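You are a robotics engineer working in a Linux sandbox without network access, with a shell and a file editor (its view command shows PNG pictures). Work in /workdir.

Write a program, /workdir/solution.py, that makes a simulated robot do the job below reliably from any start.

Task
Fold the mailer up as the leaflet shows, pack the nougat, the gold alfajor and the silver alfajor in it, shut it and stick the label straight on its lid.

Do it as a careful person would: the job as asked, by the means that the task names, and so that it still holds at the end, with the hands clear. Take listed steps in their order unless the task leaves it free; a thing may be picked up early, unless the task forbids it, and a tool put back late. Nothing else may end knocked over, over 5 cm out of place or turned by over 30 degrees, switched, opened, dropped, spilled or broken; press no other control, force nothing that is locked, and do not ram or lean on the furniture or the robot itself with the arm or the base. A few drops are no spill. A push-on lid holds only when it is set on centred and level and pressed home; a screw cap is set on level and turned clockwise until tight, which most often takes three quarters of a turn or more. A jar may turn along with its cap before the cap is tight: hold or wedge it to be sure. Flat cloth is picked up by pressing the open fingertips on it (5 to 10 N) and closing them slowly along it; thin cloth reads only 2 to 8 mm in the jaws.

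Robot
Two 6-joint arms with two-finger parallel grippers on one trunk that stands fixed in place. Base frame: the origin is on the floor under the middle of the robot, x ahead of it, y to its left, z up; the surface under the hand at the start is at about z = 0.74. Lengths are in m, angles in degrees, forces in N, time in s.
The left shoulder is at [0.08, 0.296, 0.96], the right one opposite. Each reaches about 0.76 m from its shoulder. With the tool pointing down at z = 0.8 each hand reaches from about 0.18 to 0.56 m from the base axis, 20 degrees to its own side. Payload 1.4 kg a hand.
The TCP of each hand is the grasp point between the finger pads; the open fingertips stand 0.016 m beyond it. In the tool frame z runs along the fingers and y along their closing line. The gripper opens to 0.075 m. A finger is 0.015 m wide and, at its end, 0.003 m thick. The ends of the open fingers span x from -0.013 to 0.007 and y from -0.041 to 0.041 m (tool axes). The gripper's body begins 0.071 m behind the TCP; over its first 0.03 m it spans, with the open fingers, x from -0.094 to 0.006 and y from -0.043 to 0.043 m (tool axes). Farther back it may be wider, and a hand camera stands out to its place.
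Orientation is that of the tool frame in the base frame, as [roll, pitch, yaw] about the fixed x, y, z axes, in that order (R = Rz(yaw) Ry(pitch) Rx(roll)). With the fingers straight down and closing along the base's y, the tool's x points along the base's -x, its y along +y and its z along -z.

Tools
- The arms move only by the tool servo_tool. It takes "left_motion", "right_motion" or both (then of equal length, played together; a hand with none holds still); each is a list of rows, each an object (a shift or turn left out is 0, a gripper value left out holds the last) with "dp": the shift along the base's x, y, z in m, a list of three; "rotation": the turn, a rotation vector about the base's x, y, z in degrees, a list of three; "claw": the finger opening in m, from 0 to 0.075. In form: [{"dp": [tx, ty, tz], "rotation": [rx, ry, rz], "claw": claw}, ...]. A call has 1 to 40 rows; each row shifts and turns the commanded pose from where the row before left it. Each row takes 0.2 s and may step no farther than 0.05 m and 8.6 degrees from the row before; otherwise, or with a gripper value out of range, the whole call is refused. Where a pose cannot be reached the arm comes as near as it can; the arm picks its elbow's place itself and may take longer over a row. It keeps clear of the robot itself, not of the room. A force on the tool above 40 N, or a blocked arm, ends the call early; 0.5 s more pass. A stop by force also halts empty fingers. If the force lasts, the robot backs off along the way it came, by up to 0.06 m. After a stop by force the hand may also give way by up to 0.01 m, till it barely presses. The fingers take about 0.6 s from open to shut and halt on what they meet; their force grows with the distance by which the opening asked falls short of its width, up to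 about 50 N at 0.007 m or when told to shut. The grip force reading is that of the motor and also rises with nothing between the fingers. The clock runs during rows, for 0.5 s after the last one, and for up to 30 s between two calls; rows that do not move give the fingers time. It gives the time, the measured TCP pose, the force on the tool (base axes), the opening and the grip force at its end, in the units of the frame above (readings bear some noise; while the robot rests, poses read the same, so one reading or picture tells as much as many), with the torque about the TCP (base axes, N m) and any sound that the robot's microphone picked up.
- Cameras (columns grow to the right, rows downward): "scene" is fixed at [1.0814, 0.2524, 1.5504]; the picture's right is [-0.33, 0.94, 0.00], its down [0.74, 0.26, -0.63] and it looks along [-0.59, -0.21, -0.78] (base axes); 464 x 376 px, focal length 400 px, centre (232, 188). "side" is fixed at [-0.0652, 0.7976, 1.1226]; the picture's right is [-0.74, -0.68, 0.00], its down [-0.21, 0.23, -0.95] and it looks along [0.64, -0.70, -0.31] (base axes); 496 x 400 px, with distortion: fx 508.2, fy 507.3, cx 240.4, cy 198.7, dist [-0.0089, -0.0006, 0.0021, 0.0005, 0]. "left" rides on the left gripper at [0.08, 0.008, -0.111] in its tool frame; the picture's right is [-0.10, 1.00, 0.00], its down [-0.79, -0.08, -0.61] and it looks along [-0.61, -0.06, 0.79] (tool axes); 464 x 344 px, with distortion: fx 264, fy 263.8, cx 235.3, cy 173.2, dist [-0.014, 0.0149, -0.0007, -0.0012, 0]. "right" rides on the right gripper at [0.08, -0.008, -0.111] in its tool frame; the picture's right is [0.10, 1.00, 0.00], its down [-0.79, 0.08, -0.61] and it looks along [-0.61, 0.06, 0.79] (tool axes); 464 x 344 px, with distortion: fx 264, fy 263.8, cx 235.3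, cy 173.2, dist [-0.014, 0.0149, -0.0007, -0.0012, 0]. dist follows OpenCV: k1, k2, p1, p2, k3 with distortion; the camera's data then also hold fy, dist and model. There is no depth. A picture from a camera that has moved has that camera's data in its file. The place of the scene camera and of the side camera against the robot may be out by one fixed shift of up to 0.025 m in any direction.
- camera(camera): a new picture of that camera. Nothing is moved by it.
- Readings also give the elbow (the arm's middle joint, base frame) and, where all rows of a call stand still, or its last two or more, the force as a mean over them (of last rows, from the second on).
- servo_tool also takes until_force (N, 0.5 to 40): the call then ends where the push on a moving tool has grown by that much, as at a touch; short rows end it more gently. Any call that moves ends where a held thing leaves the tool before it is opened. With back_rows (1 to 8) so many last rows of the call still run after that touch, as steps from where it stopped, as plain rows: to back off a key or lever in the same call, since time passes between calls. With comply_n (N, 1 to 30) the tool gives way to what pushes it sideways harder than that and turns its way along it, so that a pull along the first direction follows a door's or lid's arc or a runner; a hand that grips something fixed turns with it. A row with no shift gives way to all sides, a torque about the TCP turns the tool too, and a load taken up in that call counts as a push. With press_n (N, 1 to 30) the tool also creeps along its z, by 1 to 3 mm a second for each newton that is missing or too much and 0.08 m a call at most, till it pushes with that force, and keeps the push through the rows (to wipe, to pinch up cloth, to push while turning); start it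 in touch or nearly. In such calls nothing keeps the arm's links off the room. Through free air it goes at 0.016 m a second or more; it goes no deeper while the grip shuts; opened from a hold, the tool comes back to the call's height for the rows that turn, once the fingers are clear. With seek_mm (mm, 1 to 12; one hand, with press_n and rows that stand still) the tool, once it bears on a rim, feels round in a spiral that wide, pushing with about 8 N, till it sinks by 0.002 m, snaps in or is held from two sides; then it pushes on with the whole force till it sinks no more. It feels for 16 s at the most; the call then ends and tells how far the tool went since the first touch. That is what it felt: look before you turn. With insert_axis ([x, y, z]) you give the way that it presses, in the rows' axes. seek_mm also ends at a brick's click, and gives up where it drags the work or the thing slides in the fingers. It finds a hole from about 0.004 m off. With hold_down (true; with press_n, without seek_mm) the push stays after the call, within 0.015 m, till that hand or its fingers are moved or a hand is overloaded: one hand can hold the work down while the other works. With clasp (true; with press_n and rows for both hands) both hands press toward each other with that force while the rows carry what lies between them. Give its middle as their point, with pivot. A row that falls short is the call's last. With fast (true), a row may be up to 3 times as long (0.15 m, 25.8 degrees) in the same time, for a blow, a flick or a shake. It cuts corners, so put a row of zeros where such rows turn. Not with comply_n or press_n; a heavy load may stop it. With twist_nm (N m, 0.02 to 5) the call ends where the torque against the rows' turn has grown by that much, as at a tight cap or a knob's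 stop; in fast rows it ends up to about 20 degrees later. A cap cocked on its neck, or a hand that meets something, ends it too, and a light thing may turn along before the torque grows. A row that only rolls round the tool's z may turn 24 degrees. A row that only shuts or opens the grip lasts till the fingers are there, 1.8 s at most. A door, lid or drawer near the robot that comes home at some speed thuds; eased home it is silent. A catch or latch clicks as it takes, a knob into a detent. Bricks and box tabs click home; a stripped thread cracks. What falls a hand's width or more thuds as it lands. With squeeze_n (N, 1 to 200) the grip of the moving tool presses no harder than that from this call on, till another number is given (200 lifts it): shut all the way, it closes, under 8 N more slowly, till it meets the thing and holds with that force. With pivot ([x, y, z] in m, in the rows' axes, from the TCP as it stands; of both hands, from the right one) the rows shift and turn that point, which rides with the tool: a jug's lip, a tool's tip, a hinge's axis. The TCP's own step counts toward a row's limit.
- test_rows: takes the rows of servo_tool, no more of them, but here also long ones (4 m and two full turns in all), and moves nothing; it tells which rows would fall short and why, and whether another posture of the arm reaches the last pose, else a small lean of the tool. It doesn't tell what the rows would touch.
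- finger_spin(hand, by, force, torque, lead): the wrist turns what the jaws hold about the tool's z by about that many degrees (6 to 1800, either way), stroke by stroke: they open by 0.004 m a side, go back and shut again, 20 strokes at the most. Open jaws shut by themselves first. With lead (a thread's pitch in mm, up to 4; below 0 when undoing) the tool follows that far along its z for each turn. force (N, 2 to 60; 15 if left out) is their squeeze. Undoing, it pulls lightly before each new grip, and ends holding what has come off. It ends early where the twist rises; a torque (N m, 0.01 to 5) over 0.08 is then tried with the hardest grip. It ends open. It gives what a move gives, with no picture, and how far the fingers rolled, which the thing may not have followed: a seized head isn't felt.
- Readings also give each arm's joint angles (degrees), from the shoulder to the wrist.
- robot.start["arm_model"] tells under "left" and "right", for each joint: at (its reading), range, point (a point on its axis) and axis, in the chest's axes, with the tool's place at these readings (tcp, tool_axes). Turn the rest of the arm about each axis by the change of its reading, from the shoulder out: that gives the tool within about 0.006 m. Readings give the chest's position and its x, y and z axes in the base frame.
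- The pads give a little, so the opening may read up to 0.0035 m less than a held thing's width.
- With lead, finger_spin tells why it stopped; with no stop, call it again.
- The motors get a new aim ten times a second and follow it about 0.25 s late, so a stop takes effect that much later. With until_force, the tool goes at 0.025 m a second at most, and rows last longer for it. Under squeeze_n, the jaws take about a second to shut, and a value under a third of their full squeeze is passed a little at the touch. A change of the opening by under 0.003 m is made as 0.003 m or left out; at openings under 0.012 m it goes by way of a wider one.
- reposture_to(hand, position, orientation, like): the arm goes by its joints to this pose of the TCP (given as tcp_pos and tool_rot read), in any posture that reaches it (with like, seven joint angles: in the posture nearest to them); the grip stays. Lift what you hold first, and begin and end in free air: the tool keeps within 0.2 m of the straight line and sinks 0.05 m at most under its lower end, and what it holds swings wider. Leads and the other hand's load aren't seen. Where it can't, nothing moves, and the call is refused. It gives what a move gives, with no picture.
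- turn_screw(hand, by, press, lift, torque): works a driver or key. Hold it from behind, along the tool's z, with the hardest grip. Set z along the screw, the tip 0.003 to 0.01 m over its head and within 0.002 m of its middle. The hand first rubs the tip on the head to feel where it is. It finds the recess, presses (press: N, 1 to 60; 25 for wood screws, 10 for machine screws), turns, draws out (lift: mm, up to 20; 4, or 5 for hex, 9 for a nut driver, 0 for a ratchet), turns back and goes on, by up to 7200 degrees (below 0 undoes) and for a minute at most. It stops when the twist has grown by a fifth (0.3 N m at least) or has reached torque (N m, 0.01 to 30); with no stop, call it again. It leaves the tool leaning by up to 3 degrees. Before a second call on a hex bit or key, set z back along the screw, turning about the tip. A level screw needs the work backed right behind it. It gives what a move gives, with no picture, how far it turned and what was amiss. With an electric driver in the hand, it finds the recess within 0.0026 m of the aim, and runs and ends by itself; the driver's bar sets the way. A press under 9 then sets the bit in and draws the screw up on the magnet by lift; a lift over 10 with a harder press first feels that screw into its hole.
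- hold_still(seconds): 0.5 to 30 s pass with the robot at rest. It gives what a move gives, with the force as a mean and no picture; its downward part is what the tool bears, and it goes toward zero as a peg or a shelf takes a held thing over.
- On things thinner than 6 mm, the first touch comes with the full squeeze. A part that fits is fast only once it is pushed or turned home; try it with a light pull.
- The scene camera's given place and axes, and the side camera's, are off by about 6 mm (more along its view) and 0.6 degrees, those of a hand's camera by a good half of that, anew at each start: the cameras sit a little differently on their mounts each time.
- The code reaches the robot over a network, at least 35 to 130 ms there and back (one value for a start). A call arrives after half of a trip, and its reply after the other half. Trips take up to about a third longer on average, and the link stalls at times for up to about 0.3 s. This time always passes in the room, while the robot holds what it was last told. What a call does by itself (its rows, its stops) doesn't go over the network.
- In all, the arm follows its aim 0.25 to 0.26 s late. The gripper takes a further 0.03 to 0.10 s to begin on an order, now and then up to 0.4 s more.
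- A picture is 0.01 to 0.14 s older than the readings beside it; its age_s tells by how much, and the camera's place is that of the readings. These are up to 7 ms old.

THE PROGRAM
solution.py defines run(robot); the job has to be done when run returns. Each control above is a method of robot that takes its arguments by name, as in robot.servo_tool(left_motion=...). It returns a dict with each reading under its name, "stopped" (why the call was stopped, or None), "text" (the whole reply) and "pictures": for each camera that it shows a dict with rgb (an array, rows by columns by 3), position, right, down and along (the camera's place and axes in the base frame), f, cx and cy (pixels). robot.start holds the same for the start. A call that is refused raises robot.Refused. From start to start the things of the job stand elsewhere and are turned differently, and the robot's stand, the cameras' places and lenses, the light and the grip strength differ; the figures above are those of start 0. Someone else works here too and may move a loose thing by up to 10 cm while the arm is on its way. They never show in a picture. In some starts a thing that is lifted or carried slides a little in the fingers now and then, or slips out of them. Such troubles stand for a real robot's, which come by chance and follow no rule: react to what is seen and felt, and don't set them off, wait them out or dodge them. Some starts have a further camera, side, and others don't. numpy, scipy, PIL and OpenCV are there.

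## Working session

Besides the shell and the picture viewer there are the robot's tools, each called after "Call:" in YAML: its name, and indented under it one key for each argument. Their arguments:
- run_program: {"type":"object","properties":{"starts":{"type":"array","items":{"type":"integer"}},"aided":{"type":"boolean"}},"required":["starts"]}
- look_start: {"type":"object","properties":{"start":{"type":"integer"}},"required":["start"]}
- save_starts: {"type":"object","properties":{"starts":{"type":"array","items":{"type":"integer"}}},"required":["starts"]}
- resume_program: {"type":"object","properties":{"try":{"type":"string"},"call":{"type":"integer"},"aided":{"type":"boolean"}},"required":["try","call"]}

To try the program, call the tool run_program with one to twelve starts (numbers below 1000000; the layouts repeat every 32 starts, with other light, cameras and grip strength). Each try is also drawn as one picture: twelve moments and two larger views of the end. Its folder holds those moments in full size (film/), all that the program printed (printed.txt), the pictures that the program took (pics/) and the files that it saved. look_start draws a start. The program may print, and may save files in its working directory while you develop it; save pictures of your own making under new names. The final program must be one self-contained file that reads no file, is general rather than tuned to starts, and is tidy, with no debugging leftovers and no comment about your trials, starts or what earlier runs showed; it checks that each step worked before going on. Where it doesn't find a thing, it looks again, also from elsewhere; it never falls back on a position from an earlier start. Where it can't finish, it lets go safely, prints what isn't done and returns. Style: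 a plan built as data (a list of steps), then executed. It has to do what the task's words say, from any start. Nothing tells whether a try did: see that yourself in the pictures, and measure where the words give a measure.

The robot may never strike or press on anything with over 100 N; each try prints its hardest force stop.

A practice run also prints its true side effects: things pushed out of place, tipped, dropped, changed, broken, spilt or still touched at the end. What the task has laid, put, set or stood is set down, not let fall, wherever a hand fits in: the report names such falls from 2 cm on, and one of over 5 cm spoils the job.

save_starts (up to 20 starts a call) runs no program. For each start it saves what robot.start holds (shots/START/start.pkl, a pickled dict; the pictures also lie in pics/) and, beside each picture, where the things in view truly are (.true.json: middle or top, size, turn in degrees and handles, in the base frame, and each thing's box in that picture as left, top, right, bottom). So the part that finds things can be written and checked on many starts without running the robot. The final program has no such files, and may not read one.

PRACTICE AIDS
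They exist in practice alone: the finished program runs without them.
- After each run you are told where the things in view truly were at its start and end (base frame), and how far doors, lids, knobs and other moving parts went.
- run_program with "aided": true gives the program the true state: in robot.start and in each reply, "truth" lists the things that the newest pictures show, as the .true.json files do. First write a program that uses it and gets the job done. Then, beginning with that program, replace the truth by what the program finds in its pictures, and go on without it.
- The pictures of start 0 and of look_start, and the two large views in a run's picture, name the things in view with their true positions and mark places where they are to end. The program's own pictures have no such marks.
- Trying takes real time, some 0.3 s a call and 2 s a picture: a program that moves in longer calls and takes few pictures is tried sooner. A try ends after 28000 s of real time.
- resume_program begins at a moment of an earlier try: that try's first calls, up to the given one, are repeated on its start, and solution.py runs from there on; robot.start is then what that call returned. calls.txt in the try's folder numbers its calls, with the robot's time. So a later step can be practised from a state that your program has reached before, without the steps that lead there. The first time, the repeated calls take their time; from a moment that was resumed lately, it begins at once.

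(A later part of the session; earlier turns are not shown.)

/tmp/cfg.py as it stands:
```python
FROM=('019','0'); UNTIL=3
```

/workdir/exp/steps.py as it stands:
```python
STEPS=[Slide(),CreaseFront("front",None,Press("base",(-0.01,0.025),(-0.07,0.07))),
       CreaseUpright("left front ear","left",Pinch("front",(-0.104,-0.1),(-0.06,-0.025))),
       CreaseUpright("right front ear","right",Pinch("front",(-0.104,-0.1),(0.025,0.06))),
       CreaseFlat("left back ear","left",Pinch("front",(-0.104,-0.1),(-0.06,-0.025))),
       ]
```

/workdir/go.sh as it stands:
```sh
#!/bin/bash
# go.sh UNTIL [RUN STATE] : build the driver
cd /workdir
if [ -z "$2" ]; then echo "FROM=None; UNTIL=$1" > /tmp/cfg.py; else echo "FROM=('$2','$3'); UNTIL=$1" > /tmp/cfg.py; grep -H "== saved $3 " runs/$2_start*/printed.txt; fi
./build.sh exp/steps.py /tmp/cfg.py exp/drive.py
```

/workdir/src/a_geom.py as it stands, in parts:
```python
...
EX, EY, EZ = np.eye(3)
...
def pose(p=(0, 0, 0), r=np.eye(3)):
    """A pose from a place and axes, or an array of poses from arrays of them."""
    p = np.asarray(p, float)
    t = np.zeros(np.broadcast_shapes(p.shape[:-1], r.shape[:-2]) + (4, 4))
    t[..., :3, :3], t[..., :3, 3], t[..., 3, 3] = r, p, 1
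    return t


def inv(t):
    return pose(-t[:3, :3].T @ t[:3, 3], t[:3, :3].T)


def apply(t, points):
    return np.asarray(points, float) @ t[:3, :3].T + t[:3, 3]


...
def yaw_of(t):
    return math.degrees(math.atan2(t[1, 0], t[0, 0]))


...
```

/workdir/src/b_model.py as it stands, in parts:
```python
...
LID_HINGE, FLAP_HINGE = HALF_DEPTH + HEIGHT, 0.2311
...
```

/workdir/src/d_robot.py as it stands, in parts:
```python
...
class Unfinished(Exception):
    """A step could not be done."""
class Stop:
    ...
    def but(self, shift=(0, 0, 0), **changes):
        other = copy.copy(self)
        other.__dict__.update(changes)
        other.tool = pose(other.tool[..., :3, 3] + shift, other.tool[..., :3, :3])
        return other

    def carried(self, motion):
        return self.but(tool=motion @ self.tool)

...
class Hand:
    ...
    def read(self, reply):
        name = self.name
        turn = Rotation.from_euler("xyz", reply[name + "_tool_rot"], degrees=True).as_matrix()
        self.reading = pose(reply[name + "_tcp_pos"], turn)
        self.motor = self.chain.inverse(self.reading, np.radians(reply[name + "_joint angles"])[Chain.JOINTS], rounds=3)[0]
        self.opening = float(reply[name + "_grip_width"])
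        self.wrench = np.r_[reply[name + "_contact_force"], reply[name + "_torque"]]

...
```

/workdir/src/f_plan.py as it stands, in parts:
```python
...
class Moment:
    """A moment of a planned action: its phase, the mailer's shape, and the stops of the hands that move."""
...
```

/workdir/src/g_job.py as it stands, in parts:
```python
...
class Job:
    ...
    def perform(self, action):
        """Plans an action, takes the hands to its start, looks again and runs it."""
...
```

```bash
cd /workdir; cat src/f_plan.py src/g_job.py
```

```text
# ---------------------------------------------------------------- keeping clear

def gripper_balls():
    """Balls that fill the shut gripper: centres in the tool frame, radii, and the side of the finger (or 0)."""
    balls = []
    heights, backs, fronts, thicknesses = np.array(FINGER_SECTIONS)[::-1].T
    for z in (0.0145, 0.009, 0.002, -0.007, -0.018, -0.031, -0.046, -0.066):
        back, front, radius = (np.interp(z, heights, part) for part in (backs, fronts, thicknesses / 2))
        for x in np.linspace(back + radius, front - radius, 2 if z > -0.01 else 3 if z > -0.05 else 4):
            balls += [(x, s * radius, z, radius, s) for s in (1, -1)]
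    balls += [(x, y, -0.085, 0.016, 0) for x in (-0.083, -0.045, -0.007) for y in (-0.029, 0.029)]
    balls += [(-0.044, 0, -0.12, 0.035, 0), (-0.044, 0, -0.166, 0.04, 0), (0.015, 0, -0.128, 0.016, 0), (0.055, 0, -0.128, 0.016, 0)]
    balls += [(0.095, y, -0.119, 0.022, 0) for y in (-0.008, 0.008)]
    balls = np.array(balls)
    return balls[:, :3], balls[:, 3], balls[:, 4]


BALL_CENTRE, BALL_RADIUS, BALL_SIDE = gripper_balls()
ARM_BALLS = np.array([(0, 0, 1, 0), (0, 0.25, 0.75, 0), (0, 0.5, 0.5, 0), (0, 0.75, 0.25, 0), (0, 1, 0, 0)])
RADII = np.r_[BALL_RADIUS, 0.045, 0.04, 0.04, 0.045, 0.055]
ON_FINGER = np.r_[BALL_SIDE != 0, np.zeros(len(ARM_BALLS), bool)]
ON_TIP = ON_FINGER & (np.resize(BALL_CENTRE[:, 2], len(RADII)) > -0.035)
ROOM = np.r_[np.clip(0.2 * (np.linalg.norm(BALL_CENTRE - EZ * TIP, axis=1) - 0.007), 0, 0.016), [0.02] * len(ARM_BALLS)]
COARSE = (RADII > 0.009) | (np.arange(len(RADII)) % 6 < 2)
PANEL_LOW, PANEL_HIGH = (np.array([(*pick(PANELS[n][3], axis=0), z) for n in NAMES]) for pick, z in ((np.min, -CARD / 2), (np.max, CARD / 2)))
TRUNK = (pose((0, 0, 0.7)), vec(0.09, 0.09, 0.3))


def solids_of(mailer):
    """The panels that stand off the table, as boxes by name: pose and half sizes."""
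    poses = mailer.poses()
    return {name: (poses[i] @ pose((PANEL_LOW[i] + PANEL_HIGH[i]) / 2), (PANEL_HIGH[i] - PANEL_LOW[i]) / 2)
            for i, name in enumerate(NAMES) if poses[i, 2, 2] < 0.999 or poses[i, 2, 3] > TABLE + 0.01}


def posed_balls(hand, tools, claw):
    """Centres of an arm's balls for an array of poses, and how far its joints go into their last degrees."""
    q, bones = hand.chain.postures(tools)
    centres = (BALL_CENTRE + np.outer(BALL_SIDE, EY) * np.asarray(claw)[..., None, None] / 2) @ np.swapaxes(tools[..., :3, :3], -1, -2) + tools[..., None, :3, 3]
    low, high = hand.limits(0.15)
    return np.concatenate([centres, ARM_BALLS @ bones], -2), np.maximum(np.maximum(low - q, q - high), 0) / 0.13


def crowding(centres, solids, touch, extra=0.0):
    """For each ball, how much of the room it should have is taken: 0 for none, 1 where it runs into something."""
    room = ROOM + extra
    taken = (room - (centres[..., 2] - RADII - TABLE)) / (room + 0.008) * ~(ON_FINGER & ("table" in touch))
    if solids:
        frames, halves = (np.array(part) for part in zip(*solids.values()))
        axes = frames[:, :3, :3].transpose(1, 2, 0).reshape(3, -1).astype(np.float32)
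        origins = np.einsum("bji,bj->ib", frames[:, :3, :3], frames[:, :3, 3]).astype(np.float32)
        beyond = np.abs((centres.astype(np.float32) @ axes).reshape(*centres.shape[:-1], 3, -1) - origins) - halves.T.astype(np.float32)
        distance = np.sqrt((np.maximum(beyond, 0) ** 2).sum(-2)) + np.minimum(beyond.max(-2), 0) - RADII[:, None]
        allowed = ON_FINGER[:, None] & np.array([name in touch for name in solids])
        wanted = np.where(allowed, 0, np.asarray(room)[..., None] + 0.004)
        share = (wanted - distance) / (wanted + np.where(allowed, 0.006, 0.001))
        taken = np.maximum(taken, (share * ~(ON_TIP[:, None] & ("all" in touch))).max(-1))
    return np.maximum(taken, 0)


def jostling(one, other):
    """The same between the two arms."""
    one, other = one[..., COARSE, :], other[..., COARSE, :]
    squared = (one ** 2).sum(-1)[..., None] + (other ** 2).sum(-1)[..., None, :] - 2 * one @ np.swapaxes(other, -1, -2)
    distance = np.sqrt(np.maximum(squared, 0)) - RADII[COARSE] - RADII[COARSE, None]
    return np.maximum((0.035 - distance.min(-1)) / 0.027, 0)


class Moment:
    """A moment of a planned action: its phase, the mailer's shape, and the stops of the hands that move."""

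    def __init__(self, phase, mailer, stops):
        self.phase, self.mailer, self.stops = phase, mailer, stops


def judge(script, solids):
    """The cost of a list of moments, and its worst tightness: beyond 1 it cannot be run."""
    cost, worst, placed = 0, 0, {}
    for moment in script:
        around, parts = {**solids, **solids_of(moment.mailer)}, []
        for hand, stop in moment.stops.items():
            centres, strain = posed_balls(hand, stop.tool, stop.claw)
            placed[hand] = (centres, stop.touch)
            parts.append(strain)
        parts += [crowding(centres, around, touch) for centres, touch in placed.values()]
        if len(placed) == 2:
            parts.append(jostling(*(centres for centres, _ in placed.values())))
        for part in parts:
            cost = cost + part.max(-1) ** 2 + 0.1 * (part ** 2).sum(-1)
            worst = np.maximum(worst, part.max(-1))
        if judge.verbose and max(p.max() for p in parts) > judge.verbose:  #dev
            trace("  key", moment.phase, [h.name for h in moment.stops], [(round(float(p.max()), 2), int(p.argmax())) for p in parts], culprits(placed, around))  #dev
    return cost, worst


judge.verbose = False  #dev
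RANDOM = np.random.default_rng(1)


def choose(rate, ranges, rounds=6, count=160):
    """The parameters within their ranges that rate best. A range is (low, high) or (low, liked, high)."""
    low, high = (np.array([r[k] for r in ranges.values()], float) for k in (0, -1))
    liked = np.array([r[1] if len(r) == 3 else np.nan for r in ranges.values()])
    trial = RANDOM.uniform(low, high, (2 * count, len(low)))
    for _ in range(rounds):
        cost, worst = rate(dict(zip(ranges, trial.T)))
        cost = cost + np.nansum(((trial - liked) / (high - low + 1e-9)) ** 2, 1)
        order = np.argsort(cost)[:count // 8]
        elite, best = trial[order], (float(cost[order[0]]), float(worst[order[0]]), dict(zip(ranges, trial[order[0]])))
        parents = elite[RANDOM.integers(len(elite), size=(3, count))]
        fresh = (parents[0] + elite[0]) / 2 + 0.6 * (parents[1] - parents[2]) + RANDOM.normal(0, 0.025, parents[0].shape) * (high - low)
        trial = np.vstack([elite[:4], np.clip(fresh, low, high)])
    return best


def route(hand, stop, other, solids):
    """Stops that take a hand to this one by its joints, round everything; None if there is no such way."""
    begin, end = hand.joints(), hand.solve(stop.tool)[0]
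    claw = max(hand.opening, stop.claw or 0)
    still = posed_balls(other, other.tool(), other.opening)[0]
    shares = np.linspace(0, 1, 25)
    blend = np.array([np.interp(shares, (0, 0.33, 0.67, 1), row) for row in np.eye(4)]).T
    extra = 0.015 * np.minimum(np.minimum(shares, 1 - shares) * 5, 1)[:, None]

    def corners(p):
        bulge = np.stack(list(p.values()), -1).reshape(-1, 2, 6)
        return np.linspace(begin, end, 4) + np.pad(bulge, ((0, 0), (1, 1), (0, 0)))

    def tightness(q):
        centres, strain = posed_balls(hand, hand.chain.tools(q), claw)
        taken = np.maximum(crowding(centres, solids, (), extra).max(-1), jostling(centres, still).max(-1))
        return np.maximum(taken, strain.max(-1) * 0.8)

    def rate(p):
        q = corners(p)
        taken = tightness(blend @ q)
        taken = taken - np.maximum(np.maximum(direct[0] * (1 - shares * 8), direct[-1] * (shares * 8 - 7)) - 0.3, 0)
        return (np.maximum(taken, 0) ** 3).sum(1) + 0.15 * np.linalg.norm(np.diff(q, axis=1), axis=2).sum(1), taken[:, 1:-1].max(1)

    direct = tightness(begin + (end - begin) * shares[:, None])
    if direct.max() < 0.25:
        return [stop]
    for span in (0.3, 0.7):
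        cost, worst, p = choose(rate, {k: (-span, 0, span) for k in range(12)}, 6, 48)
        if worst < 0.8:
            return [stop.but(tool=tool) for tool in hand.chain.tools(corners(p)[0, 1:3])] + [stop]
    trace("no route", hand.name, worst, direct.round(1))  #dev
    return None


# ---------------------------------------------------------------- the job's state

class Job:
    """What is known of the mailer and the things round it, and the moves that every step needs."""

    def __init__(self, rig):
        self.rig, self.mailer = rig, None
        self.fixtures = {"trunk": TRUNK}
        self.kept = None

    def other(self, hand):
        return self.rig.left if hand is self.rig.right else self.rig.right

    def solids(self):
        return dict(self.fixtures)

    def place_for_blank(self):
        yaw = math.radians(yaw_of(self.mailer.frame))
        x = self.edge + LID_HINGE * math.cos(yaw) - 0.028
        return pose((x, *self.mailer.frame[1:3, 3]), self.mailer.frame[:3, :3])

    def look(self, unsure=None, shift=0.006, turn=2.0, reach=16):
        """Brings the mailer's place and creases up to date; unsure gives creases and the angles that they may have."""
        views = [self.rig.view(name) for name in self.rig.fixed[:1] + list(SIDES)]
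        slack = {name: 2.5 for name in NAMES[1:] if abs(self.mailer[name]) > 1}
        for name, angles in (unsure or {}).items():
            expected = self.mailer[name]
            self.mailer = min((self.mailer.folded({name: angle}) for angle in [expected, *angles]),
                              key=lambda shape: mismatch(views, shape) + 3e-6 * abs(shape[name] - expected))
            slack[name] = 8
        fit = Fit(views, self.mailer, shift, turn, slack).run(reach)
        self.mailer = fit.mailer
        report(self, fit)  #dev
        return fit

    def travel(self, stops):
        """Takes the hands to these stops through free air, one after the other."""
        waiting = list(stops)
        for _ in range(4):
            around = {**self.solids(), **solids_of(self.mailer)}
            for hand in waiting[:]:
                way = route(hand, stops[hand], self.other(hand), around)
                if way:
                    self.rig.move({hand: way}, 0.25, free=True)
                    waiting.remove(hand)
            if not waiting:
                return
            aside = self.other(waiting[0])
            way = not self.kept and route(aside, parked(aside), waiting[0], around)
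            if way:
                self.rig.move({aside: way}, 0.25, free=True)
                waiting += [aside] if aside in stops and aside not in waiting else []
        raise Unfinished("no free way for the hands")

    def play(self, script, phases, speed, **options):
        """Runs the moments of these phases."""
        moments = [moment for moment in script if moment.phase in phases.split()]
        paths = {hand: [] for moment in moments for hand in moment.stops}
        for moment in moments:
            for hand, path in paths.items():
                path.append(moment.stops.get(hand, path[-1] if path else Stop(hand.goal, None, hand.force)))
        done = self.rig.move(paths, speed, **options)
        show_move(self, phases, paths)  #dev
        return done

    def plan(self, action):
        """The best way of doing an action: its tightness, its parameters and its hands."""
        plans = []
        for way in action.ways(self):
            plans.append((*choose(lambda p: judge(action.script(self, p, *way), self.solids()), action.ranges(self, *way)), way))
            if plans[-1][1] < 0.65:
                break
        cost, worst, p, way = min(plans, key=lambda plan: plan[0])
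        show_plan(self, action, plans, cost, worst, p, way)  #dev
        return worst, p, way

    def perform(self, action):
        """Plans an action, takes the hands to its start, looks again and runs it."""
        worst, p, way = self.plan(action)
        if worst > 1.3:
            raise Unfinished("the hands cannot get at it")
        self.travel({hand: stop for hand, stop in action.script(self, p, *way)[0].stops.items() if not (self.kept and hand is self.kept.hand)})
        self.look()
        action.run(self, lambda: action.script(self, p, *way), *way)
```

```bash
cd /workdir; cat src/h_fold.py; cat exp/steps.py exp/drive.py exp/offline.py
```

```text
# ---------------------------------------------------------------- holding the mailer

NO_FORCE = np.zeros(3)
TILT = 10.0


def tool_at(point, axes, spot):
    """The pose that puts a spot of the tool at a point."""
    return pose(point - turned(axes, spot), axes)


def section(height):
    """The corners of the shut fingers' cross section at that height over their tips."""
    heights, *sizes = np.array(FINGER_SECTIONS)[::-1].T
    back, front, thick = (np.interp(TIP - height, heights, size) for size in sizes)
    return np.array(box_corners((back, front), (-thick, thick), (TIP - height,)))


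def foremost(axes, direction, corners=section(0)):
    """The spot of the shut fingertips that stands out most in a direction."""
    reach = turned(np.swapaxes(axes, -1, -2), direction) @ corners.T
    weight = np.exp((reach - reach.max(-1, keepdims=True)) / 0.0005)
    return weight @ corners / weight.sum(-1, keepdims=True)


def on_panel(mailer, panel, u, v, w=0.0):
    return apply(mailer.poses()[INDEX[panel]], np.stack(np.broadcast_arrays(u, v, w), -1))


def scaled(amount, direction):
    return np.asarray(amount)[..., None] * direction


def stop_of(script, phase, hand):
    return next(moment.stops[hand] for moment in reversed(script) if moment.phase == phase and hand in moment.stops)


class Press:
    """Holds a flat panel down with the shut fingertips."""

    def __init__(self, panel, us, vs):
        self.panel, self.us, self.vs = panel, us, vs

    def ranges(self, hand):
        return {"hold u": self.us, "hold v": self.vs, "hold heading": (-140, 140), "hold pitch": (-10, 10, 50), "hold roll": (-35, 0, 35)}

    def script(self, job, p, hand):
        """Where the hand starts, and the moments up to the hold."""
        mailer = job.mailer
        axes = facing(yaw_of(mailer.frame) + p["hold heading"], p["hold pitch"], p["hold roll"])
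        point = on_panel(mailer, self.panel, p["hold u"], p["hold v"], CARD / 2)
        down = Stop(tool_at(point, axes, foremost(axes, -EZ)), 0.0, -10 * EZ)
        return down.but(EZ * 0.04, force=NO_FORCE), [Moment("hold", mailer, {hand: down})]

    def take(self, job, script, hand):
        down = stop_of(script, "hold", hand)
        job.rig.move({hand: down.but(EZ * 0.006, force=NO_FORCE)}, 0.08)
        job.rig.move({hand: [down.but(force=NO_FORCE), down]}, 0.03)

    def leave(self, job, script, hand):
        down = stop_of(script, "hold", hand).but(force=NO_FORCE)
        job.rig.move({hand: [down, down.but(EZ * 0.01), down.but(EZ * 0.04)]}, 0.08)


def astride(mailer, panel, u, v, pitch, flip):
    """The tool's pose with the fingers coming down on either side of an upright panel, their tips at a point of it."""
    normal = mailer.poses()[INDEX[panel], :3, 2]
    down = unit(normal * normal[2] - EZ)
    y = scaled(flip, normal)
    axes = np.stack(np.broadcast_arrays(np.cross(y, down), y, down), -1) @ rot(EY, np.negative(pitch))
    return tool_at(on_panel(mailer, panel, u, v), axes, EZ * TIP)


class Pinch:
    """Holds an upright panel by its faces, and presses the mailer down with it."""

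    def __init__(self, panel, us, vs):
        self.panel, self.us, self.vs = panel, us, vs

    def ranges(self, hand):
        return {"hold u": self.us, "hold v": self.vs, "hold pitch": (-15, 20, 55), "hold flip": (-1, 1)}

    def script(self, job, p, hand):
        mailer = job.mailer
        tool = astride(mailer, self.panel, p["hold u"], p["hold v"], p["hold pitch"], np.where(p["hold flip"] < 0, -1, 1))
        around = Stop(tool, 0.03, touch=(self.panel,))
        return around.back(0.06), [Moment("around", mailer, {hand: around}), Moment("hold", mailer, {hand: around.but(claw=0.0, force=-5 * EZ, touch=("all",))})]

    def take(self, job, script, hand):
        job.play(script, "around", 0.08)
        job.rig.settle([hand], 0.0015, 2)
        job.rig.grip(hand, 0.0, squeeze_n=200)
        job.play(script, "hold", 0.04)

    def leave(self, job, script, hand):
        job.rig.move({hand: Stop(hand.goal)}, 0.04)
        job.rig.grip(hand, 0.03)
        job.rig.move({hand: Stop(hand.goal).back(0.06)}, 0.08)


def tilting(mailer, side, degrees):
    """The motion that rolls the mailer about an edge of its base, so that this side comes off the table."""
    return turn_about(apply(mailer.frame, (0, -side * HALF_WIDTH, -CARD / 2)), mailer.frame[:3, 0], side * degrees)


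class Slide:
    """Drags the flat blank under the open fingertips until its front wall juts out over the table's edge."""

    def ways(self, job):
        return [(hand,) for hand in sorted(job.rig.hands.values(), key=lambda hand: -hand.side * job.mailer.frame[1, 3])]

    def ranges(self, job, hand):
        return {"heading": (-130, 130), "pitch": (0, 10, 45), "u": (-0.01, 0.02, 0.02)}

    def script(self, job, p, hand):
        mailer, goal = job.mailer, job.place_for_blank()
        axes = facing(yaw_of(mailer.frame) + p["heading"], p["pitch"])
        down = Stop(tool_at(on_panel(mailer, "base", p["u"], 0, CARD / 2), axes, vec(0.007, 0, TIP)), 0.05, -5 * EZ)
        there = down.carried(goal @ inv(mailer.frame))
        return [Moment("start", mailer, {hand: down.but(EZ * 0.04, force=NO_FORCE)}), Moment("down", mailer, {hand: down.but(EZ * 0.005, force=NO_FORCE)}),
                Moment("press", mailer, {hand: down.but(force=NO_FORCE)}), Moment("press", mailer, {hand: down}),
                Moment("drag", Mailer(goal), {hand: there}), Moment("up", Mailer(goal), {hand: there.but(force=NO_FORCE)}),
                Moment("up", Mailer(goal), {hand: there.but(EZ * 0.06, force=NO_FORCE)})]

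    def run(self, job, script, hand):
        script = script()
        job.play(script, "down", 0.08)
        job.play(script, "press", 0.03)
        job.play(script, "drag", 0.03)
        job.mailer = job.mailer.moved(hand.tool() @ inv(stop_of(script, "press", hand).tool))
        job.mailer.frame = pose((*job.mailer.frame[:2, 3], TABLE + CARD / 2), rot(EZ, yaw_of(job.mailer.frame)))
        job.play(script, "up", 0.08)
        job.look(shift=0.02, turn=5, reach=40)


# ---------------------------------------------------------------- folding

FULL_FOLD, OVERDRIVE = 140.0, 14.0
SET_SHARE = 0.6
DWELL = 7.0


def against(mailer, panel, place, axes, height):
    """The shut fingers against a panel's back; they cross its edge at this place of the blank, so high over their tips."""
    frame = mailer.poses()[INDEX[panel]]
    middle, normal = section(height).mean(0), frame[:3, 2]
    corners = np.vstack([section(0), section(height)]) - middle
    ahead = (turned(np.swapaxes(axes, -1, -2), normal) @ corners.T).max(-1) + CARD / 2
    return Stop(tool_at(apply(frame, place) - scaled(ahead, normal), axes, middle), 0.0, touch=(panel,))


class Crease:
    """Folds a panel as far as it goes with the shut fingers of one hand, so that it stays about upright.
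    The other hand holds the mailer. A subclass tells how the fingers get behind the panel."""

    height = 0.018

    def __init__(self, panel, hand, holds):
        self.panel, self.hand, self.holds = panel, hand, holds

    def ways(self, job):
        hands = [job.rig.hands[self.hand]] if self.hand else sorted(job.rig.hands.values(), key=lambda h: h.side * job.mailer.frame[1, 3])
        return [(hand, job.other(hand)) for hand in hands]

    def ranges(self, job, hand, holder):
        return {"heading": (-130, 130), "pitch": (-10, 15, 55), "roll": (-55, 55), "turn": (-70, 0, 70),
                "end pitch": (-10, 15, 55), "end roll": (-45, 0, 45), **self.places, **self.holds.ranges(holder)}

    def axes(self, job, p, angle):
        share = min(max(angle - self.begins, 0) / (110 - self.begins), 1)
        return facing(yaw_of(job.mailer.frame) + p["heading"] + share * p["turn"], p["pitch"] + share * (p["end pitch"] - p["pitch"]),
                      p["roll"] + share * (p["end roll"] - p["roll"]))

    def stop(self, job, p, angle):
        return against(job.mailer.folded({self.panel: angle}), self.panel, self.place(p), self.axes(job, p, angle), self.height)

    def script(self, job, p, hand, holder):
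        shape = lambda angle: job.mailer.folded({self.panel: angle})
        ready, hold = self.holds.script(job, p, holder)
        start, entry = self.entry(job, p, hand, holder, hold[-1].stops[holder])
        sweep = [Moment("sweep", shape(angle), {hand: self.stop(job, p, angle)}) for angle in np.linspace(self.begins, FULL_FOLD, 7)[1:]]
        past = self.stop(job, p, FULL_FOLD + OVERDRIVE).but(touch=("all",))
        off = self.stop(job, p, 100)
        return [Moment("start", job.mailer, {holder: ready, hand: start}), *hold, *entry, *sweep, Moment("sweep", shape(FULL_FOLD), {hand: past}),
                Moment("back", shape(120), {hand: self.stop(job, p, 120)}), Moment("back", shape(100), {hand: off}),
                Moment("back", shape(SET_SHARE * FULL_FOLD), {hand: off.back(0.06)})]

    def run(self, job, script, hand, holder):
        self.holds.take(job, script(), holder)
        script = script()
        self.enter(job, script, hand)
        job.play(script, "sweep", 0.05)
        job.rig.wait(DWELL)
        job.play(script, "back", 0.08)
        job.mailer = job.mailer.folded({self.panel: SET_SHARE * FULL_FOLD})
        self.holds.leave(job, script, holder)
        job.look({self.panel: range(0, 100, 10)})


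class CreaseFront(Crease):
    """The front wall juts out over the table's edge, so the fingers can go down past it and take it up."""

    places, begins = {"along": (-0.062, 0.062)}, 45

    def ranges(self, job, hand, holder):
        side = -hand.side
        return {**super().ranges(job, hand, holder), "heading": sorted((side * 70, side * 90, side * 110)), "turn": (-50, 0, 50),
                "roll": sorted((-side * 14, -side * 24, -side * 35)), "pitch": (-10, 10, 40)}

    def place(self, p):
        return scaled(p["along"], EY) - EX * (LID_HINGE - 0.004)

    def entry(self, job, p, hand, holder, hold):
        inward, axes = job.mailer.frame[:3, 0], self.axes(job, p, 0)

        def at(angle, inset, push):
            shape = job.mailer.folded({self.panel: angle})
            point = on_panel(shape, self.panel, inset - LID_HINGE, p["along"])
            force = push * shape.poses()[INDEX[self.panel], :3, 0]
            return shape, {hand: Stop(tool_at(point, axes, foremost(axes, inward, section(0.015))), 0.0, force, ("all", "table"))}

        beside = at(0, -0.014, 0)
        return beside[1][hand].but(EZ * 0.05), [
            Moment("beside", *beside), Moment("touch", *at(0, 0.003, 0)),
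            *(Moment("lift", *at(angle, 0.003, push)) for angle, push in ((0, 2), (12, 2), (25, 2), (self.begins, 1.5)))]

    def enter(self, job, script, hand):
        job.play(script, "beside", 0.06)
        job.play(script, "touch", 0.03)
        job.play(script, "lift", 0.04)


class CreaseUpright(Crease):
    """An ear of a wall that stands: the fingers come down behind it."""

    begins = 0

    def __init__(self, panel, hand, holds):
        super().__init__(panel, hand, holds)
        self.places = {"out": (0.03, 0.036, 0.04)}

    def place(self, p):
        u, v = np.sign(OUTLINES[INDEX[self.panel]][0, :2])
        return scaled(0.08 + p["out"], v * EY) + scaled(np.interp(p["out"], (0.025, 0.0488), (0.1228, 0.110)), u * EX)

    def entry(self, job, p, hand, holder, hold):
        behind = self.stop(job, p, job.mailer[self.panel] - 22).but(touch=())
        return behind.back(0.05), [Moment("behind", job.mailer, {hand: behind})]

    def enter(self, job, script, hand):
        job.play(script, "behind", 0.06)


class CreaseFlat(Crease):
    """An ear that lies on the table: the holding hand tilts the mailer, and the fingers go in under the ear."""

    places, begins = {"along": (0.072, 0.082, 0.095)}, 40

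    def place(self, p):
        return scaled(p["along"], EX) + EY * SIDES[self.hand] * 0.1268

    def ranges(self, job, hand, holder):
        return {**super().ranges(job, hand, holder), "heading": (-25, 0, 25), "roll": sorted((-hand.side * 30, -hand.side * 42, -hand.side * 55))}

    def entry(self, job, p, hand, holder, hold):
        tilt, axes = tilting(job.mailer, hand.side, TILT), self.axes(job, p, 0)
        tilted, inward = job.mailer.moved(tilt), -hand.side * job.mailer.frame[:3, 1]
        edge = apply(tilted.frame, self.place(p)) * (1, 1, 0) + EZ * (TABLE + 0.007)
        under = Stop(tool_at(edge + inward * 0.012, axes, foremost(axes, -EZ)), 0.0, touch=(self.panel,))
        beside = under.but(-inward * 0.03)
        return beside.but(EZ * 0.05), [
            Moment("tilt", tilted, {holder: hold.carried(tilt).but(force=-2 * EZ), hand: beside}), Moment("under", tilted, {hand: under}),
            Moment("level", job.mailer.folded({self.panel: self.begins}), {holder: hold, hand: self.stop(job, p, self.begins)})]

    def enter(self, job, script, hand):
        job.play(script, "tilt", 0.05)
        job.rig.view("scene"); job.rig.view(hand.name)  #dev
        job.play(script, "under", 0.04)
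        job.play(script, "level", 0.04)
STEPS=[Slide(),CreaseFront("front",None,Press("base",(-0.01,0.025),(-0.07,0.07))),
       CreaseUpright("left front ear","left",Pinch("front",(-0.104,-0.1),(-0.06,-0.025))),
       CreaseUpright("right front ear","right",Pinch("front",(-0.104,-0.1),(0.025,0.06))),
       CreaseFlat("left back ear","left",Pinch("front",(-0.104,-0.1),(-0.06,-0.025))),
       ]

def start_number():
    return int(os.getcwd().split('start')[-1])
def all_truth(robot):
    T={}
    import glob
    for f in glob.glob('/workdir/shots/%d/pics/*.true.json'%(start_number()%32)):
        for t in json.load(open(f))['things']: T.setdefault(t['name'],t)
    T.update(robot.truth); return T
def run(robot):
    if FROM is None:
        rig=Rig(Counted(robot)); job=Job(rig); T=all_truth(rig.robot)
        job.mailer=calibrate(rig); true_fixtures(job,T); save(job,'0'); first=0
    else:
        job=load(robot,'/workdir/runs/%s_start%d/state_%s.pkl'%(FROM[0],start_number(),FROM[1])); first=int(FROM[1])
    job.edge=job.mailer.frame[0,3]-EDGES[start_number()%32] if not hasattr(job,'edge') else job.edge
    for k in range(first,UNTIL):
        try: job.perform(STEPS[k])
        except Unfinished as e: print('UNFINISHED',e); break
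        save(job,str(k+1))

EDGES=[.112,.112,.104,.1,.11,.132,.126,.18,.166,.166,.202,.146,.206,.118,.162,.116,.13,.148,.13,.1,.106,.148,.132,.134,.178,.152,.136,.138,.19,.13,.124,.142]
exec(open('/workdir/dev.py').read()); exec(open('/workdir/exp/steps.py').read())
def fake_job(s):
    st=start_of(s); T=truth_of(s)
    class R: start=st; Refused=Exception
    rig=Rig(R()); job=Job(rig); job.mailer=Mailer(true_pose(T['mailer'])); true_fixtures(job,T); return job
if __name__=='__main__':
  first,last=map(int,sys.argv[1].split(':'))
  for s in map(int,sys.argv[2:]):
    job=fake_job(s); print('start',s,job.mailer.frame[:2,3],round(yaw_of(job.mailer.frame)))
    for k,a in enumerate(STEPS[:last]):
        if k<first and not getattr(a,'keeps',False):
            job.mailer=job.mailer.folded(getattr(a,'result',None) or {a.panel:84}); continue
        t=time.time(); worst,p,way=job.plan(a); sc=a.script(job,p,*way)
        job.mailer=sc[-1].mailer
        if getattr(a,'keeps',False): job.kept=a.kept(job,sc,*way)
        if getattr(a,'releases',False): job.kept=None
```

```bash
cd /workdir; cat devhead.py dev.py; sed -n 20,35p src/c_vision.py; ls runs | tail -5; ls start0 start0/pics
```

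```text
# ---- development only
import pickle, os, time, json
np.set_printoptions(precision=4, suppress=True, linewidth=200)
T0 = time.time()
def trace(*a):
    print(*a, flush=True)
class Counted:
    """robot proxy which counts the calls"""
    def __init__(self, robot, n=0):
        self.r, self.n, self.start, self.Refused, self.truth, self.sounds = robot, n, robot.start, robot.Refused, {}, []
        self.note(robot.start)
    def note(self, rep):
        for t in rep.get('truth', []) or []: self.truth[t['name']] = t
        self.fresh = {t['name']: t for t in rep.get('truth', []) or []}
    def __getattr__(self, k):
        if k.startswith('__'): raise AttributeError(k)
        def f(**kw):
            rep = getattr(self.r, k)(**kw); self.n += 1; self.note(rep)
            for line in rep['text'].split('\n'):
                if not line.startswith(('time', 'left_', 'right_', 'chest', 'left joints', 'right joints', 'taken', 'truth')) and k != 'camera':
                    trace('   [%d %s] %s' % (self.n, k, line[:220]))
            return rep
        return f
def save(obj, tag):
    rig = obj if isinstance(obj, Rig) else obj.rig
    r = rig.robot; rig.robot = None
    d = {'obj': obj, 'n': r.n, 'truth': r.truth}
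    import copyreg, io
    class P(pickle.Pickler):
        def reducer_override(self, o):
            if type(o).__name__ in DEVCLASSES and not isinstance(o, type):
                return (getattr, (_Ref(type(o).__name__), 'blank'), o.__dict__)
            if isinstance(o, _Ref): return (__import__('operator').itemgetter(0), ([o],))
            return NotImplemented
        def persistent_id(self, o):
            return o.name if isinstance(o, _Ref) else None
    P(open('state_%s.pkl' % tag, 'wb')).dump(d); rig.robot = r
    trace('== saved', tag, 'call', r.n, 'sim %.0f' % rig.reply['time'], 'real %.0f' % (time.time() - T0))
DEVCLASSES = ('Rig', 'Hand', 'Chain', 'Mailer', 'View', 'Job', 'Thing', 'Fit')
class _Ref:
    def __init__(self, name): self.name = name
    @property
    def blank(self): c = globals()[self.name]; return c.__new__(c)
def load_state(path):
    class U(pickle.Unpickler):
        def persistent_load(self, name): return _Ref(name)
    return U(open(path, 'rb')).load()
def load(robot, path):
    d = load_state(path); obj = d['obj']; rig = obj if isinstance(obj, Rig) else obj.rig
    rig.robot = Counted(robot, d['n']); rig.robot.truth = {**d['truth'], **rig.robot.truth}
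    return obj
def short(n):
    return ''.join({'left':'L','right':'R','front':'f','back':'b','outer':'o','inner':'i','top':'t','ear':'e','wall':'','lid':'lid','wing':'w','tuck':'','flap':'flap','mailer':''}.get(w,w) for w in n.split())
def angles(rig):
    T=rig.robot.fresh; m=T.get('mailer')
    return ' '.join('%s%.0f'%(short(k),t['now']) for k,t in sorted(T.items()) if 'now' in t and abs(t['now'])>=0.5)+(' M%s %.0f'%(m['centre'],m['yaw']+90) if m else '')
def tip_at(point, axes, at=(0, 0, 0.0146)):
    return pose(np.asarray(point) - axes @ np.asarray(at, float), axes)
TRUE_NAME={'front':'mailer front wall','back':'mailer back wall','lid':'mailer lid','flap':'mailer tuck flap'}
for _s in SIDES: TRUE_NAME.update({f'{_s} front ear':f'mailer {_s} front ear',f'{_s} back ear':f'mailer {_s} back ear',f'{_s} outer':f'mailer {_s} outer wall',f'{_s} top':f'mailer {_s} wall top',f'{_s} inner':f'mailer {_s} inner wall',f'{_s} wing':f'mailer {_s} lid wing'})
def true_pose(m): return pose([*m['centre'][:2],0.7415],rot(EZ,m['yaw']+90))
def report(job,fit):
    T=job.rig.robot.fresh; M=job.mailer; out=''
    if 'mailer' in T and hasattr(job,'to_mine'):
        g=gap(job.to_mine@true_pose(T['mailer']),M.frame); out='err %.1f %.1f %.1f'%(g[0]*1e3,g[1]*1e3,math.degrees(g[5]))
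    for n in NAMES[1:]:
        t=T.get(TRUE_NAME[n],{}).get('now')
        if abs(M[n])>1 or (t and abs(t)>1.5): out+=' %s %.0f/%s'%(short(TRUE_NAME[n]),M[n],'?' if t is None else '%.0f'%t)
    trace('  look',fit.agreement,out)
def show_plan(job,action,plans,cost,worst,p,way):
    trace('PLAN',type(action).__name__,getattr(action,'panel',''),[getattr(w,'name',w) for w in way],'cost %.2f worst %.2f'%(cost,worst),len(plans),' '.join('%s=%.3g'%kv for kv in p.items()),'call',getattr(job.rig.robot,'n',0))
    if worst>0.7:
        judge.verbose=max(0.7,worst-0.15); judge(action.script(job,p,*way),job.solids()); judge.verbose=False
def true_fixtures(job,T):
    job.to_mine=X=job.mailer.frame@inv(true_pose(T['mailer']))
    for n in ('label feeder','label','nougat','gold alfajor','silver alfajor'):
        if n in T: job.fixtures[n]=(X@pose(T[n]['centre'],rot(EZ,T[n]['yaw'])),np.array(T[n]['size'])/2)
def upgrade(rig):
    for h in rig.hands.values():
        c=Chain(rig.robot.start['arm_model'][h.name],np.array(rig.robot.start['chest position'])) if 'arm_model' in rig.robot.start else None
        if not hasattr(h,'force'): h.force=np.zeros(3)

def culprits(placed,around):
    out=[]
    for h,(c,touch) in placed.items():
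        v={n:float(crowding(c,{n:b},touch+('table',)).max()) for n,b in around.items()}; v['table']=float(crowding(c,{},touch).max())
        n=max(v,key=v.get)
        if v[n]>0.6: out.append(h.name[0]+':'+n)
    return out
def show_move(job,phases,paths):
    trace('  %-7s'%phases,' '.join('%s off%s F%s'%(h.name[0],(gap(h.goal,h.tool())[:3]@job.mailer.frame[:3,:3]*1e3).round().astype(int),(h.push()@job.mailer.frame[:3,:3]).round(1)) for h in paths).replace('  ',' '),angles(job.rig))
import pickle,json,glob,os,sys,time
for f in sorted(glob.glob('/workdir/src/*.py')): exec(compile(open(f).read(),f,'exec'))
exec(open('/workdir/devhead.py').read())
def truth_of(s):
    T={}
    for f in glob.glob(f'/workdir/shots/{s}/pics/*.true.json'):
        for t in json.load(open(f))['things']: T.setdefault(t['name'],t)
    return T
def start_of(s): return pickle.load(open(f'/workdir/shots/{s}/start.pkl','rb'))
def true_frame(m): return pose([*m['centre'][:2],0.7415],rot(EZ,m['yaw']+90))
def overlay(view,mailer,scale=2,flip=False):
    img=cv2.resize(view.rgb.astype('u1'),None,fx=scale,fy=scale,interpolation=cv2.INTER_CUBIC)
    hid=cv2.resize(view.hidden,None,fx=scale,fy=scale); cs,_=cv2.findContours(hid,cv2.RETR_LIST,cv2.CHAIN_APPROX_NONE); cv2.drawContours(img,cs,-1,(90,90,255),1)
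    if mailer is not None:
        poses=mailer.poses(); P=np.einsum("nij,nj->ni",poses[EDGE_OWNER,:3,:3],EDGE_POINT)+poses[EDGE_OWNER,:3,3]
        f,r=cast(poses,view.pose[:3,3],P); uv,z=view.project(P); vis=(r>1-0.005/np.maximum(z,.01))&(z>0.02)
        for u in uv[vis]: cv2.circle(img,tuple(np.round((u+.5)*scale-.5).astype(int)),0,(255,255,0),-1)
        o,pts,px,n,w=outline_in(view,poses)
        if len(px):
            off,found,seen=find_rims(view,px,n,3)
            for u,f in zip(px,found&(abs(off)<1.5)): cv2.circle(img,tuple(np.round((u+.5)*scale-.5).astype(int)),1,(0,255,0) if f else (255,0,0),-1)
    return np.ascontiguousarray(img[::-1,::-1]) if flip else img
def tile(imgs,path,cols=2,labels=None):
    h=max(i.shape[0] for i in imgs); w=max(i.shape[1] for i in imgs); W=np.zeros((h*((len(imgs)+cols-1)//cols),w*cols,3),'u1')
    for k,i in enumerate(imgs):
        W[h*(k//cols):h*(k//cols)+i.shape[0],w*(k%cols):w*(k%cols)+i.shape[1]]=i
        if labels: cv2.putText(W,str(labels[k]),(w*(k%cols)+3,h*(k//cols)+14),0,0.5,(255,255,0))
    cv2.imwrite(path,W[...,::-1])
        pieces += [a + b for a, b in zip(rings, rings[1:])]
    pieces.append(box_corners((-0.096, 0.007), (-0.043, 0.043), (-0.071, -0.098)))
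    pieces.append(box_corners((-0.096, -0.014), (-0.030, 0.030), (-0.098, -0.200)))
    pieces.append(box_corners((-0.014, 0.085), (-0.013, 0.013), (-0.118, -0.138)))
    pieces.append(box_corners((0.078, 0.112), (-0.022, 0.022), (-0.102, -0.136)))
    return [np.array(p) for p in pieces]


def sample(image, xy):
    """Bilinear samples of an image at an array (rows, columns, 2) of pixel places."""
    return cv2.remap(image, xy.astype(np.float32), None, cv2.INTER_LINEAR, borderMode=cv2.BORDER_REPLICATE)


class View:
    """A picture with the camera's pose, how uncertain that pose is, and what the robot hides in it."""

018_start0
019_start0
019_start14
020_start14
021_start14
start0:
pics

start0/pics:
000_left.json
000_left.png
000_right.json
000_right.png
000_scene.json
000_scene.png
000_side.json
000_side.png
```

```bash
cd /workdir; ls runs/021_start14 runs/021_start14/film; cat runs/021_start14/printed.txt | tail -40; cat mont.py; python3 mont.py /tmp/m.png 2 1.5 start0/pics/000_scene.png start0/pics/000_side.png start0/pics/000_left.png start0/pics/000_right.png
```

```text
runs/021_start14:
calls.txt
film
film.png
pics
printed.txt
solution.py
state_1.pkl
state_2.pkl

runs/021_start14/film:
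00_47s.png
01_52s.png
02_59s.png
03_61s.png
04_68s.png
05_73s.png
06_80s.png
07_89s.png
08_96s.png
09_102s.png
10_102s.png
11_102s.png
PLAN Slide  ['left'] cost 0.00 worst 0.00 1 heading=-66.7 pitch=10 u=0.02 call 25
  look [(359, 372), (94, 99), (0, 56)] err -0.6 -0.9 -0.1
  down    l off[ 0 -1 1] F[ 0.  0.3 -0.4]  M[0.456, 0.097, 0.741] 5
  press   l off[-2 0 1] F[ 0.4 0. -5.4]  M[0.456, 0.097, 0.741] 5
  drag    l off[13 -4 2] F[-1.2 0.2 -4.1]  M[0.424, 0.097, 0.741] 4
  up      l off[-1 2 -1] F[ 0.1 -0.2 0.4]  M[0.422, 0.097, 0.742] 4
  look [(365, 378), (118, 120), (88, 118)] err -0.5 -1.2 -0.0
== saved 1 call 36 sim 61 real 21
PLAN CreaseFront front ['right', 'left'] cost 0.12 worst 0.00 1 heading=90.3 pitch=10.4 roll=-22.8 turn=2.25 end pitch=30.4 end roll=-14.7 along=-0.0411 hold u=0.0238 hold v=0.0592 hold heading=-26.9 hold pitch=11.3 hold roll=-12.3 call 36
  look [(284, 306), (176, 204), (118, 122)] err -0.2 -0.2 0.1
  beside  r off[0 1 0] F[ 0.3 0.1 -0.5]  M[0.422, 0.097, 0.741] 4
  touch   r off[-14  0  0] F[ 4.5 0.3 -3.8]  M[0.422, 0.097, 0.741] 4
  lift    r off[1 4 5] F[ 1.9 -0.7 -0.5]  M[0.422, 0.097, 0.741] 4
  sweep   r off[0 1 2] F[ 0.3 0.2 -0.6]  M[0.422, 0.097, 0.741] 4
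  back    r off[-3 2 1] F[ 0.8 -0.2 -0.5]  M[0.422, 0.097, 0.741] 4
  look [(290, 307), (170, 201), (155, 158)] err 0.1 -0.6 0.1
== saved 2 call 53 sim 102 real 93
PLAN CreaseUpright left front ear ['left', 'right'] cost 248.20 worst 3.39 1 heading=-5.73 pitch=2.01 roll=-55 turn=-4.99 end pitch=-10 end roll=-20.3 out=0.03 hold u=-0.1 hold v=-0.0366 hold pitch=-8.19 hold flip=-0.656 call 53
  key start ['right', 'left'] [(1.89, 4), (0.0, 0), (3.39, 57), (0.0, 0), (0.0, 0)] ['r:trunk']
  key behind ['left'] [(0.0, 0), (2.45, 43), (3.3, 2), (0.0, 0)] ['r:trunk', 'l:table']
UNFINISHED the hands cannot get at it
import sys
from PIL import Image, ImageDraw
# mont.py out cols scale files...
out,cols,s=sys.argv[1],int(sys.argv[2]),float(sys.argv[3]); fs=sys.argv[4:]
ims=[Image.open(f).convert('RGB') for f in fs]
ims=[i.rotate(180) if f.endswith(('_left.png','_right.png')) else i for i,f in zip(ims,fs)]
w=int(max(i.width for i in ims)*s); h=int(max(i.height for i in ims)*s)
W=Image.new('RGB',(w*cols,h*((len(ims)+cols-1)//cols)))
for k,i in enumerate(ims):
    j=i.resize((int(i.width*s),int(i.height*s)),Image.BICUBIC); ImageDraw.Draw(j).text((3,3),fs[k].split('/')[-1],fill=(255,255,0))
    W.paste(j,(w*(k%cols),h*(k//cols)))
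W.save(out)
```

View /tmp/m.png

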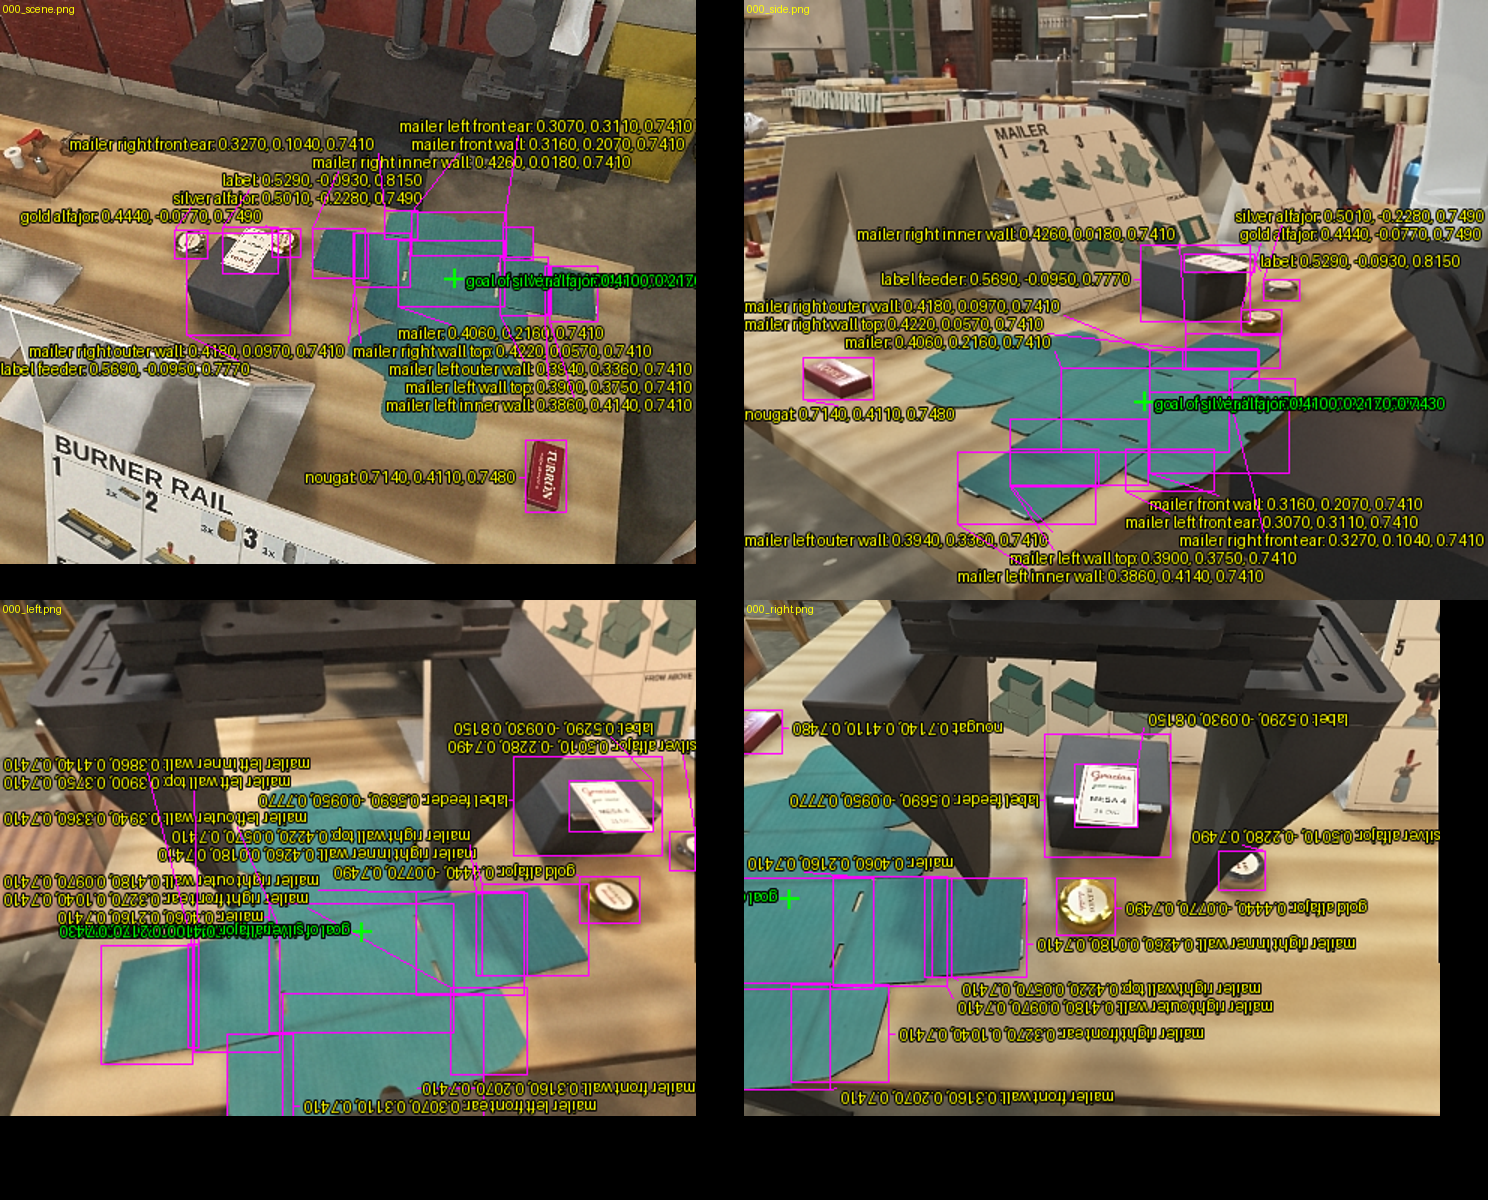

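```bash
cd /workdir; python3 - <<'E'
import re
p='src/h_fold.py'; s=open(p).read()
s=s.replace('''    def ways(self, job):
        return [(hand,) for hand in sorted(job.rig.hands.values(), key=lambda hand: -hand.side * job.mailer.frame[1, 3])]
''','''    def done(self, job):
        return job.overhang() > 0.018

    def ways(self, job):
        return [(hand,) for hand in sorted(job.rig.hands.values(), key=lambda hand: -hand.side * job.mailer.frame[1, 3])]
''')
s=s.replace('''        there = down.carried(goal @ inv(mailer.frame))
''','''        there = down.carried(goal @ inv(mailer.frame)).but(-EX * 0.012, force=-5 * EZ - 3 * EX)
''')
s=s.replace('''Moment("press", mailer, {hand: down}),
''','''Moment("press", mailer, {hand: down}),
                Moment("drag", mailer, {hand: down.but(-EX * 0.005, force=there.force)}),
''')
s=s.replace('''    def ways(self, job):
        hands = [job.rig.hands[self.hand]]''','''    def done(self, job):
        return job.mailer[self.panel] > 72

    def ways(self, job):
        hands = [job.rig.hands[self.hand]]''')
open(p,'w').write(s)
p='src/g_job.py'; s=open(p).read()
s=s.replace('''    def place_for_blank(self):
        yaw = math.radians(yaw_of(self.mailer.frame))
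        x = self.edge + LID_HINGE * math.cos(yaw) - 0.028
        return pose((x, *self.mailer.frame[1:3, 3]), self.mailer.frame[:3, :3])
''','''    def overhang(self):
        return self.edge - apply(self.mailer.frame, (-LID_HINGE, 0, 0))[0]

    def place_for_blank(self):
        return pose(EX * (self.overhang() - 0.03)) @ self.mailer.frame
''')
open(p,'w').write(s)
p='exp/drive.py'; s=open(p).read()
s=s.replace('''        try: job.perform(STEPS[k])
        except Unfinished as e: print('UNFINISHED',e); break
''','''        try:
            for attempt in range(getattr(STEPS[k],'tries',TRIES)):
                if STEPS[k].done(job): break
                job.perform(STEPS[k])
            if not STEPS[k].done(job): raise Unfinished('not done')
        except Unfinished as e: print('UNFINISHED',k,e); break
''')
s='TRIES=1\n'+s
open(p,'w').write(s)
E
sed -i 's/^class Slide:/class Slide:/' src/h_fold.py; python3 - <<'E'
p='/workdir/src/h_fold.py'; s=open(p).read()
s=s.replace('''table's edge."""

    def done''','''table's edge."""

    tries = 4

    def done''')
open(p,'w').write(s)
E
./go.sh 3 019 0
```

```text
runs/019_start0/printed.txt:== saved 0 call 25 sim 46 real 55
runs/019_start14/printed.txt:== saved 0 call 25 sim 47 real 52
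```

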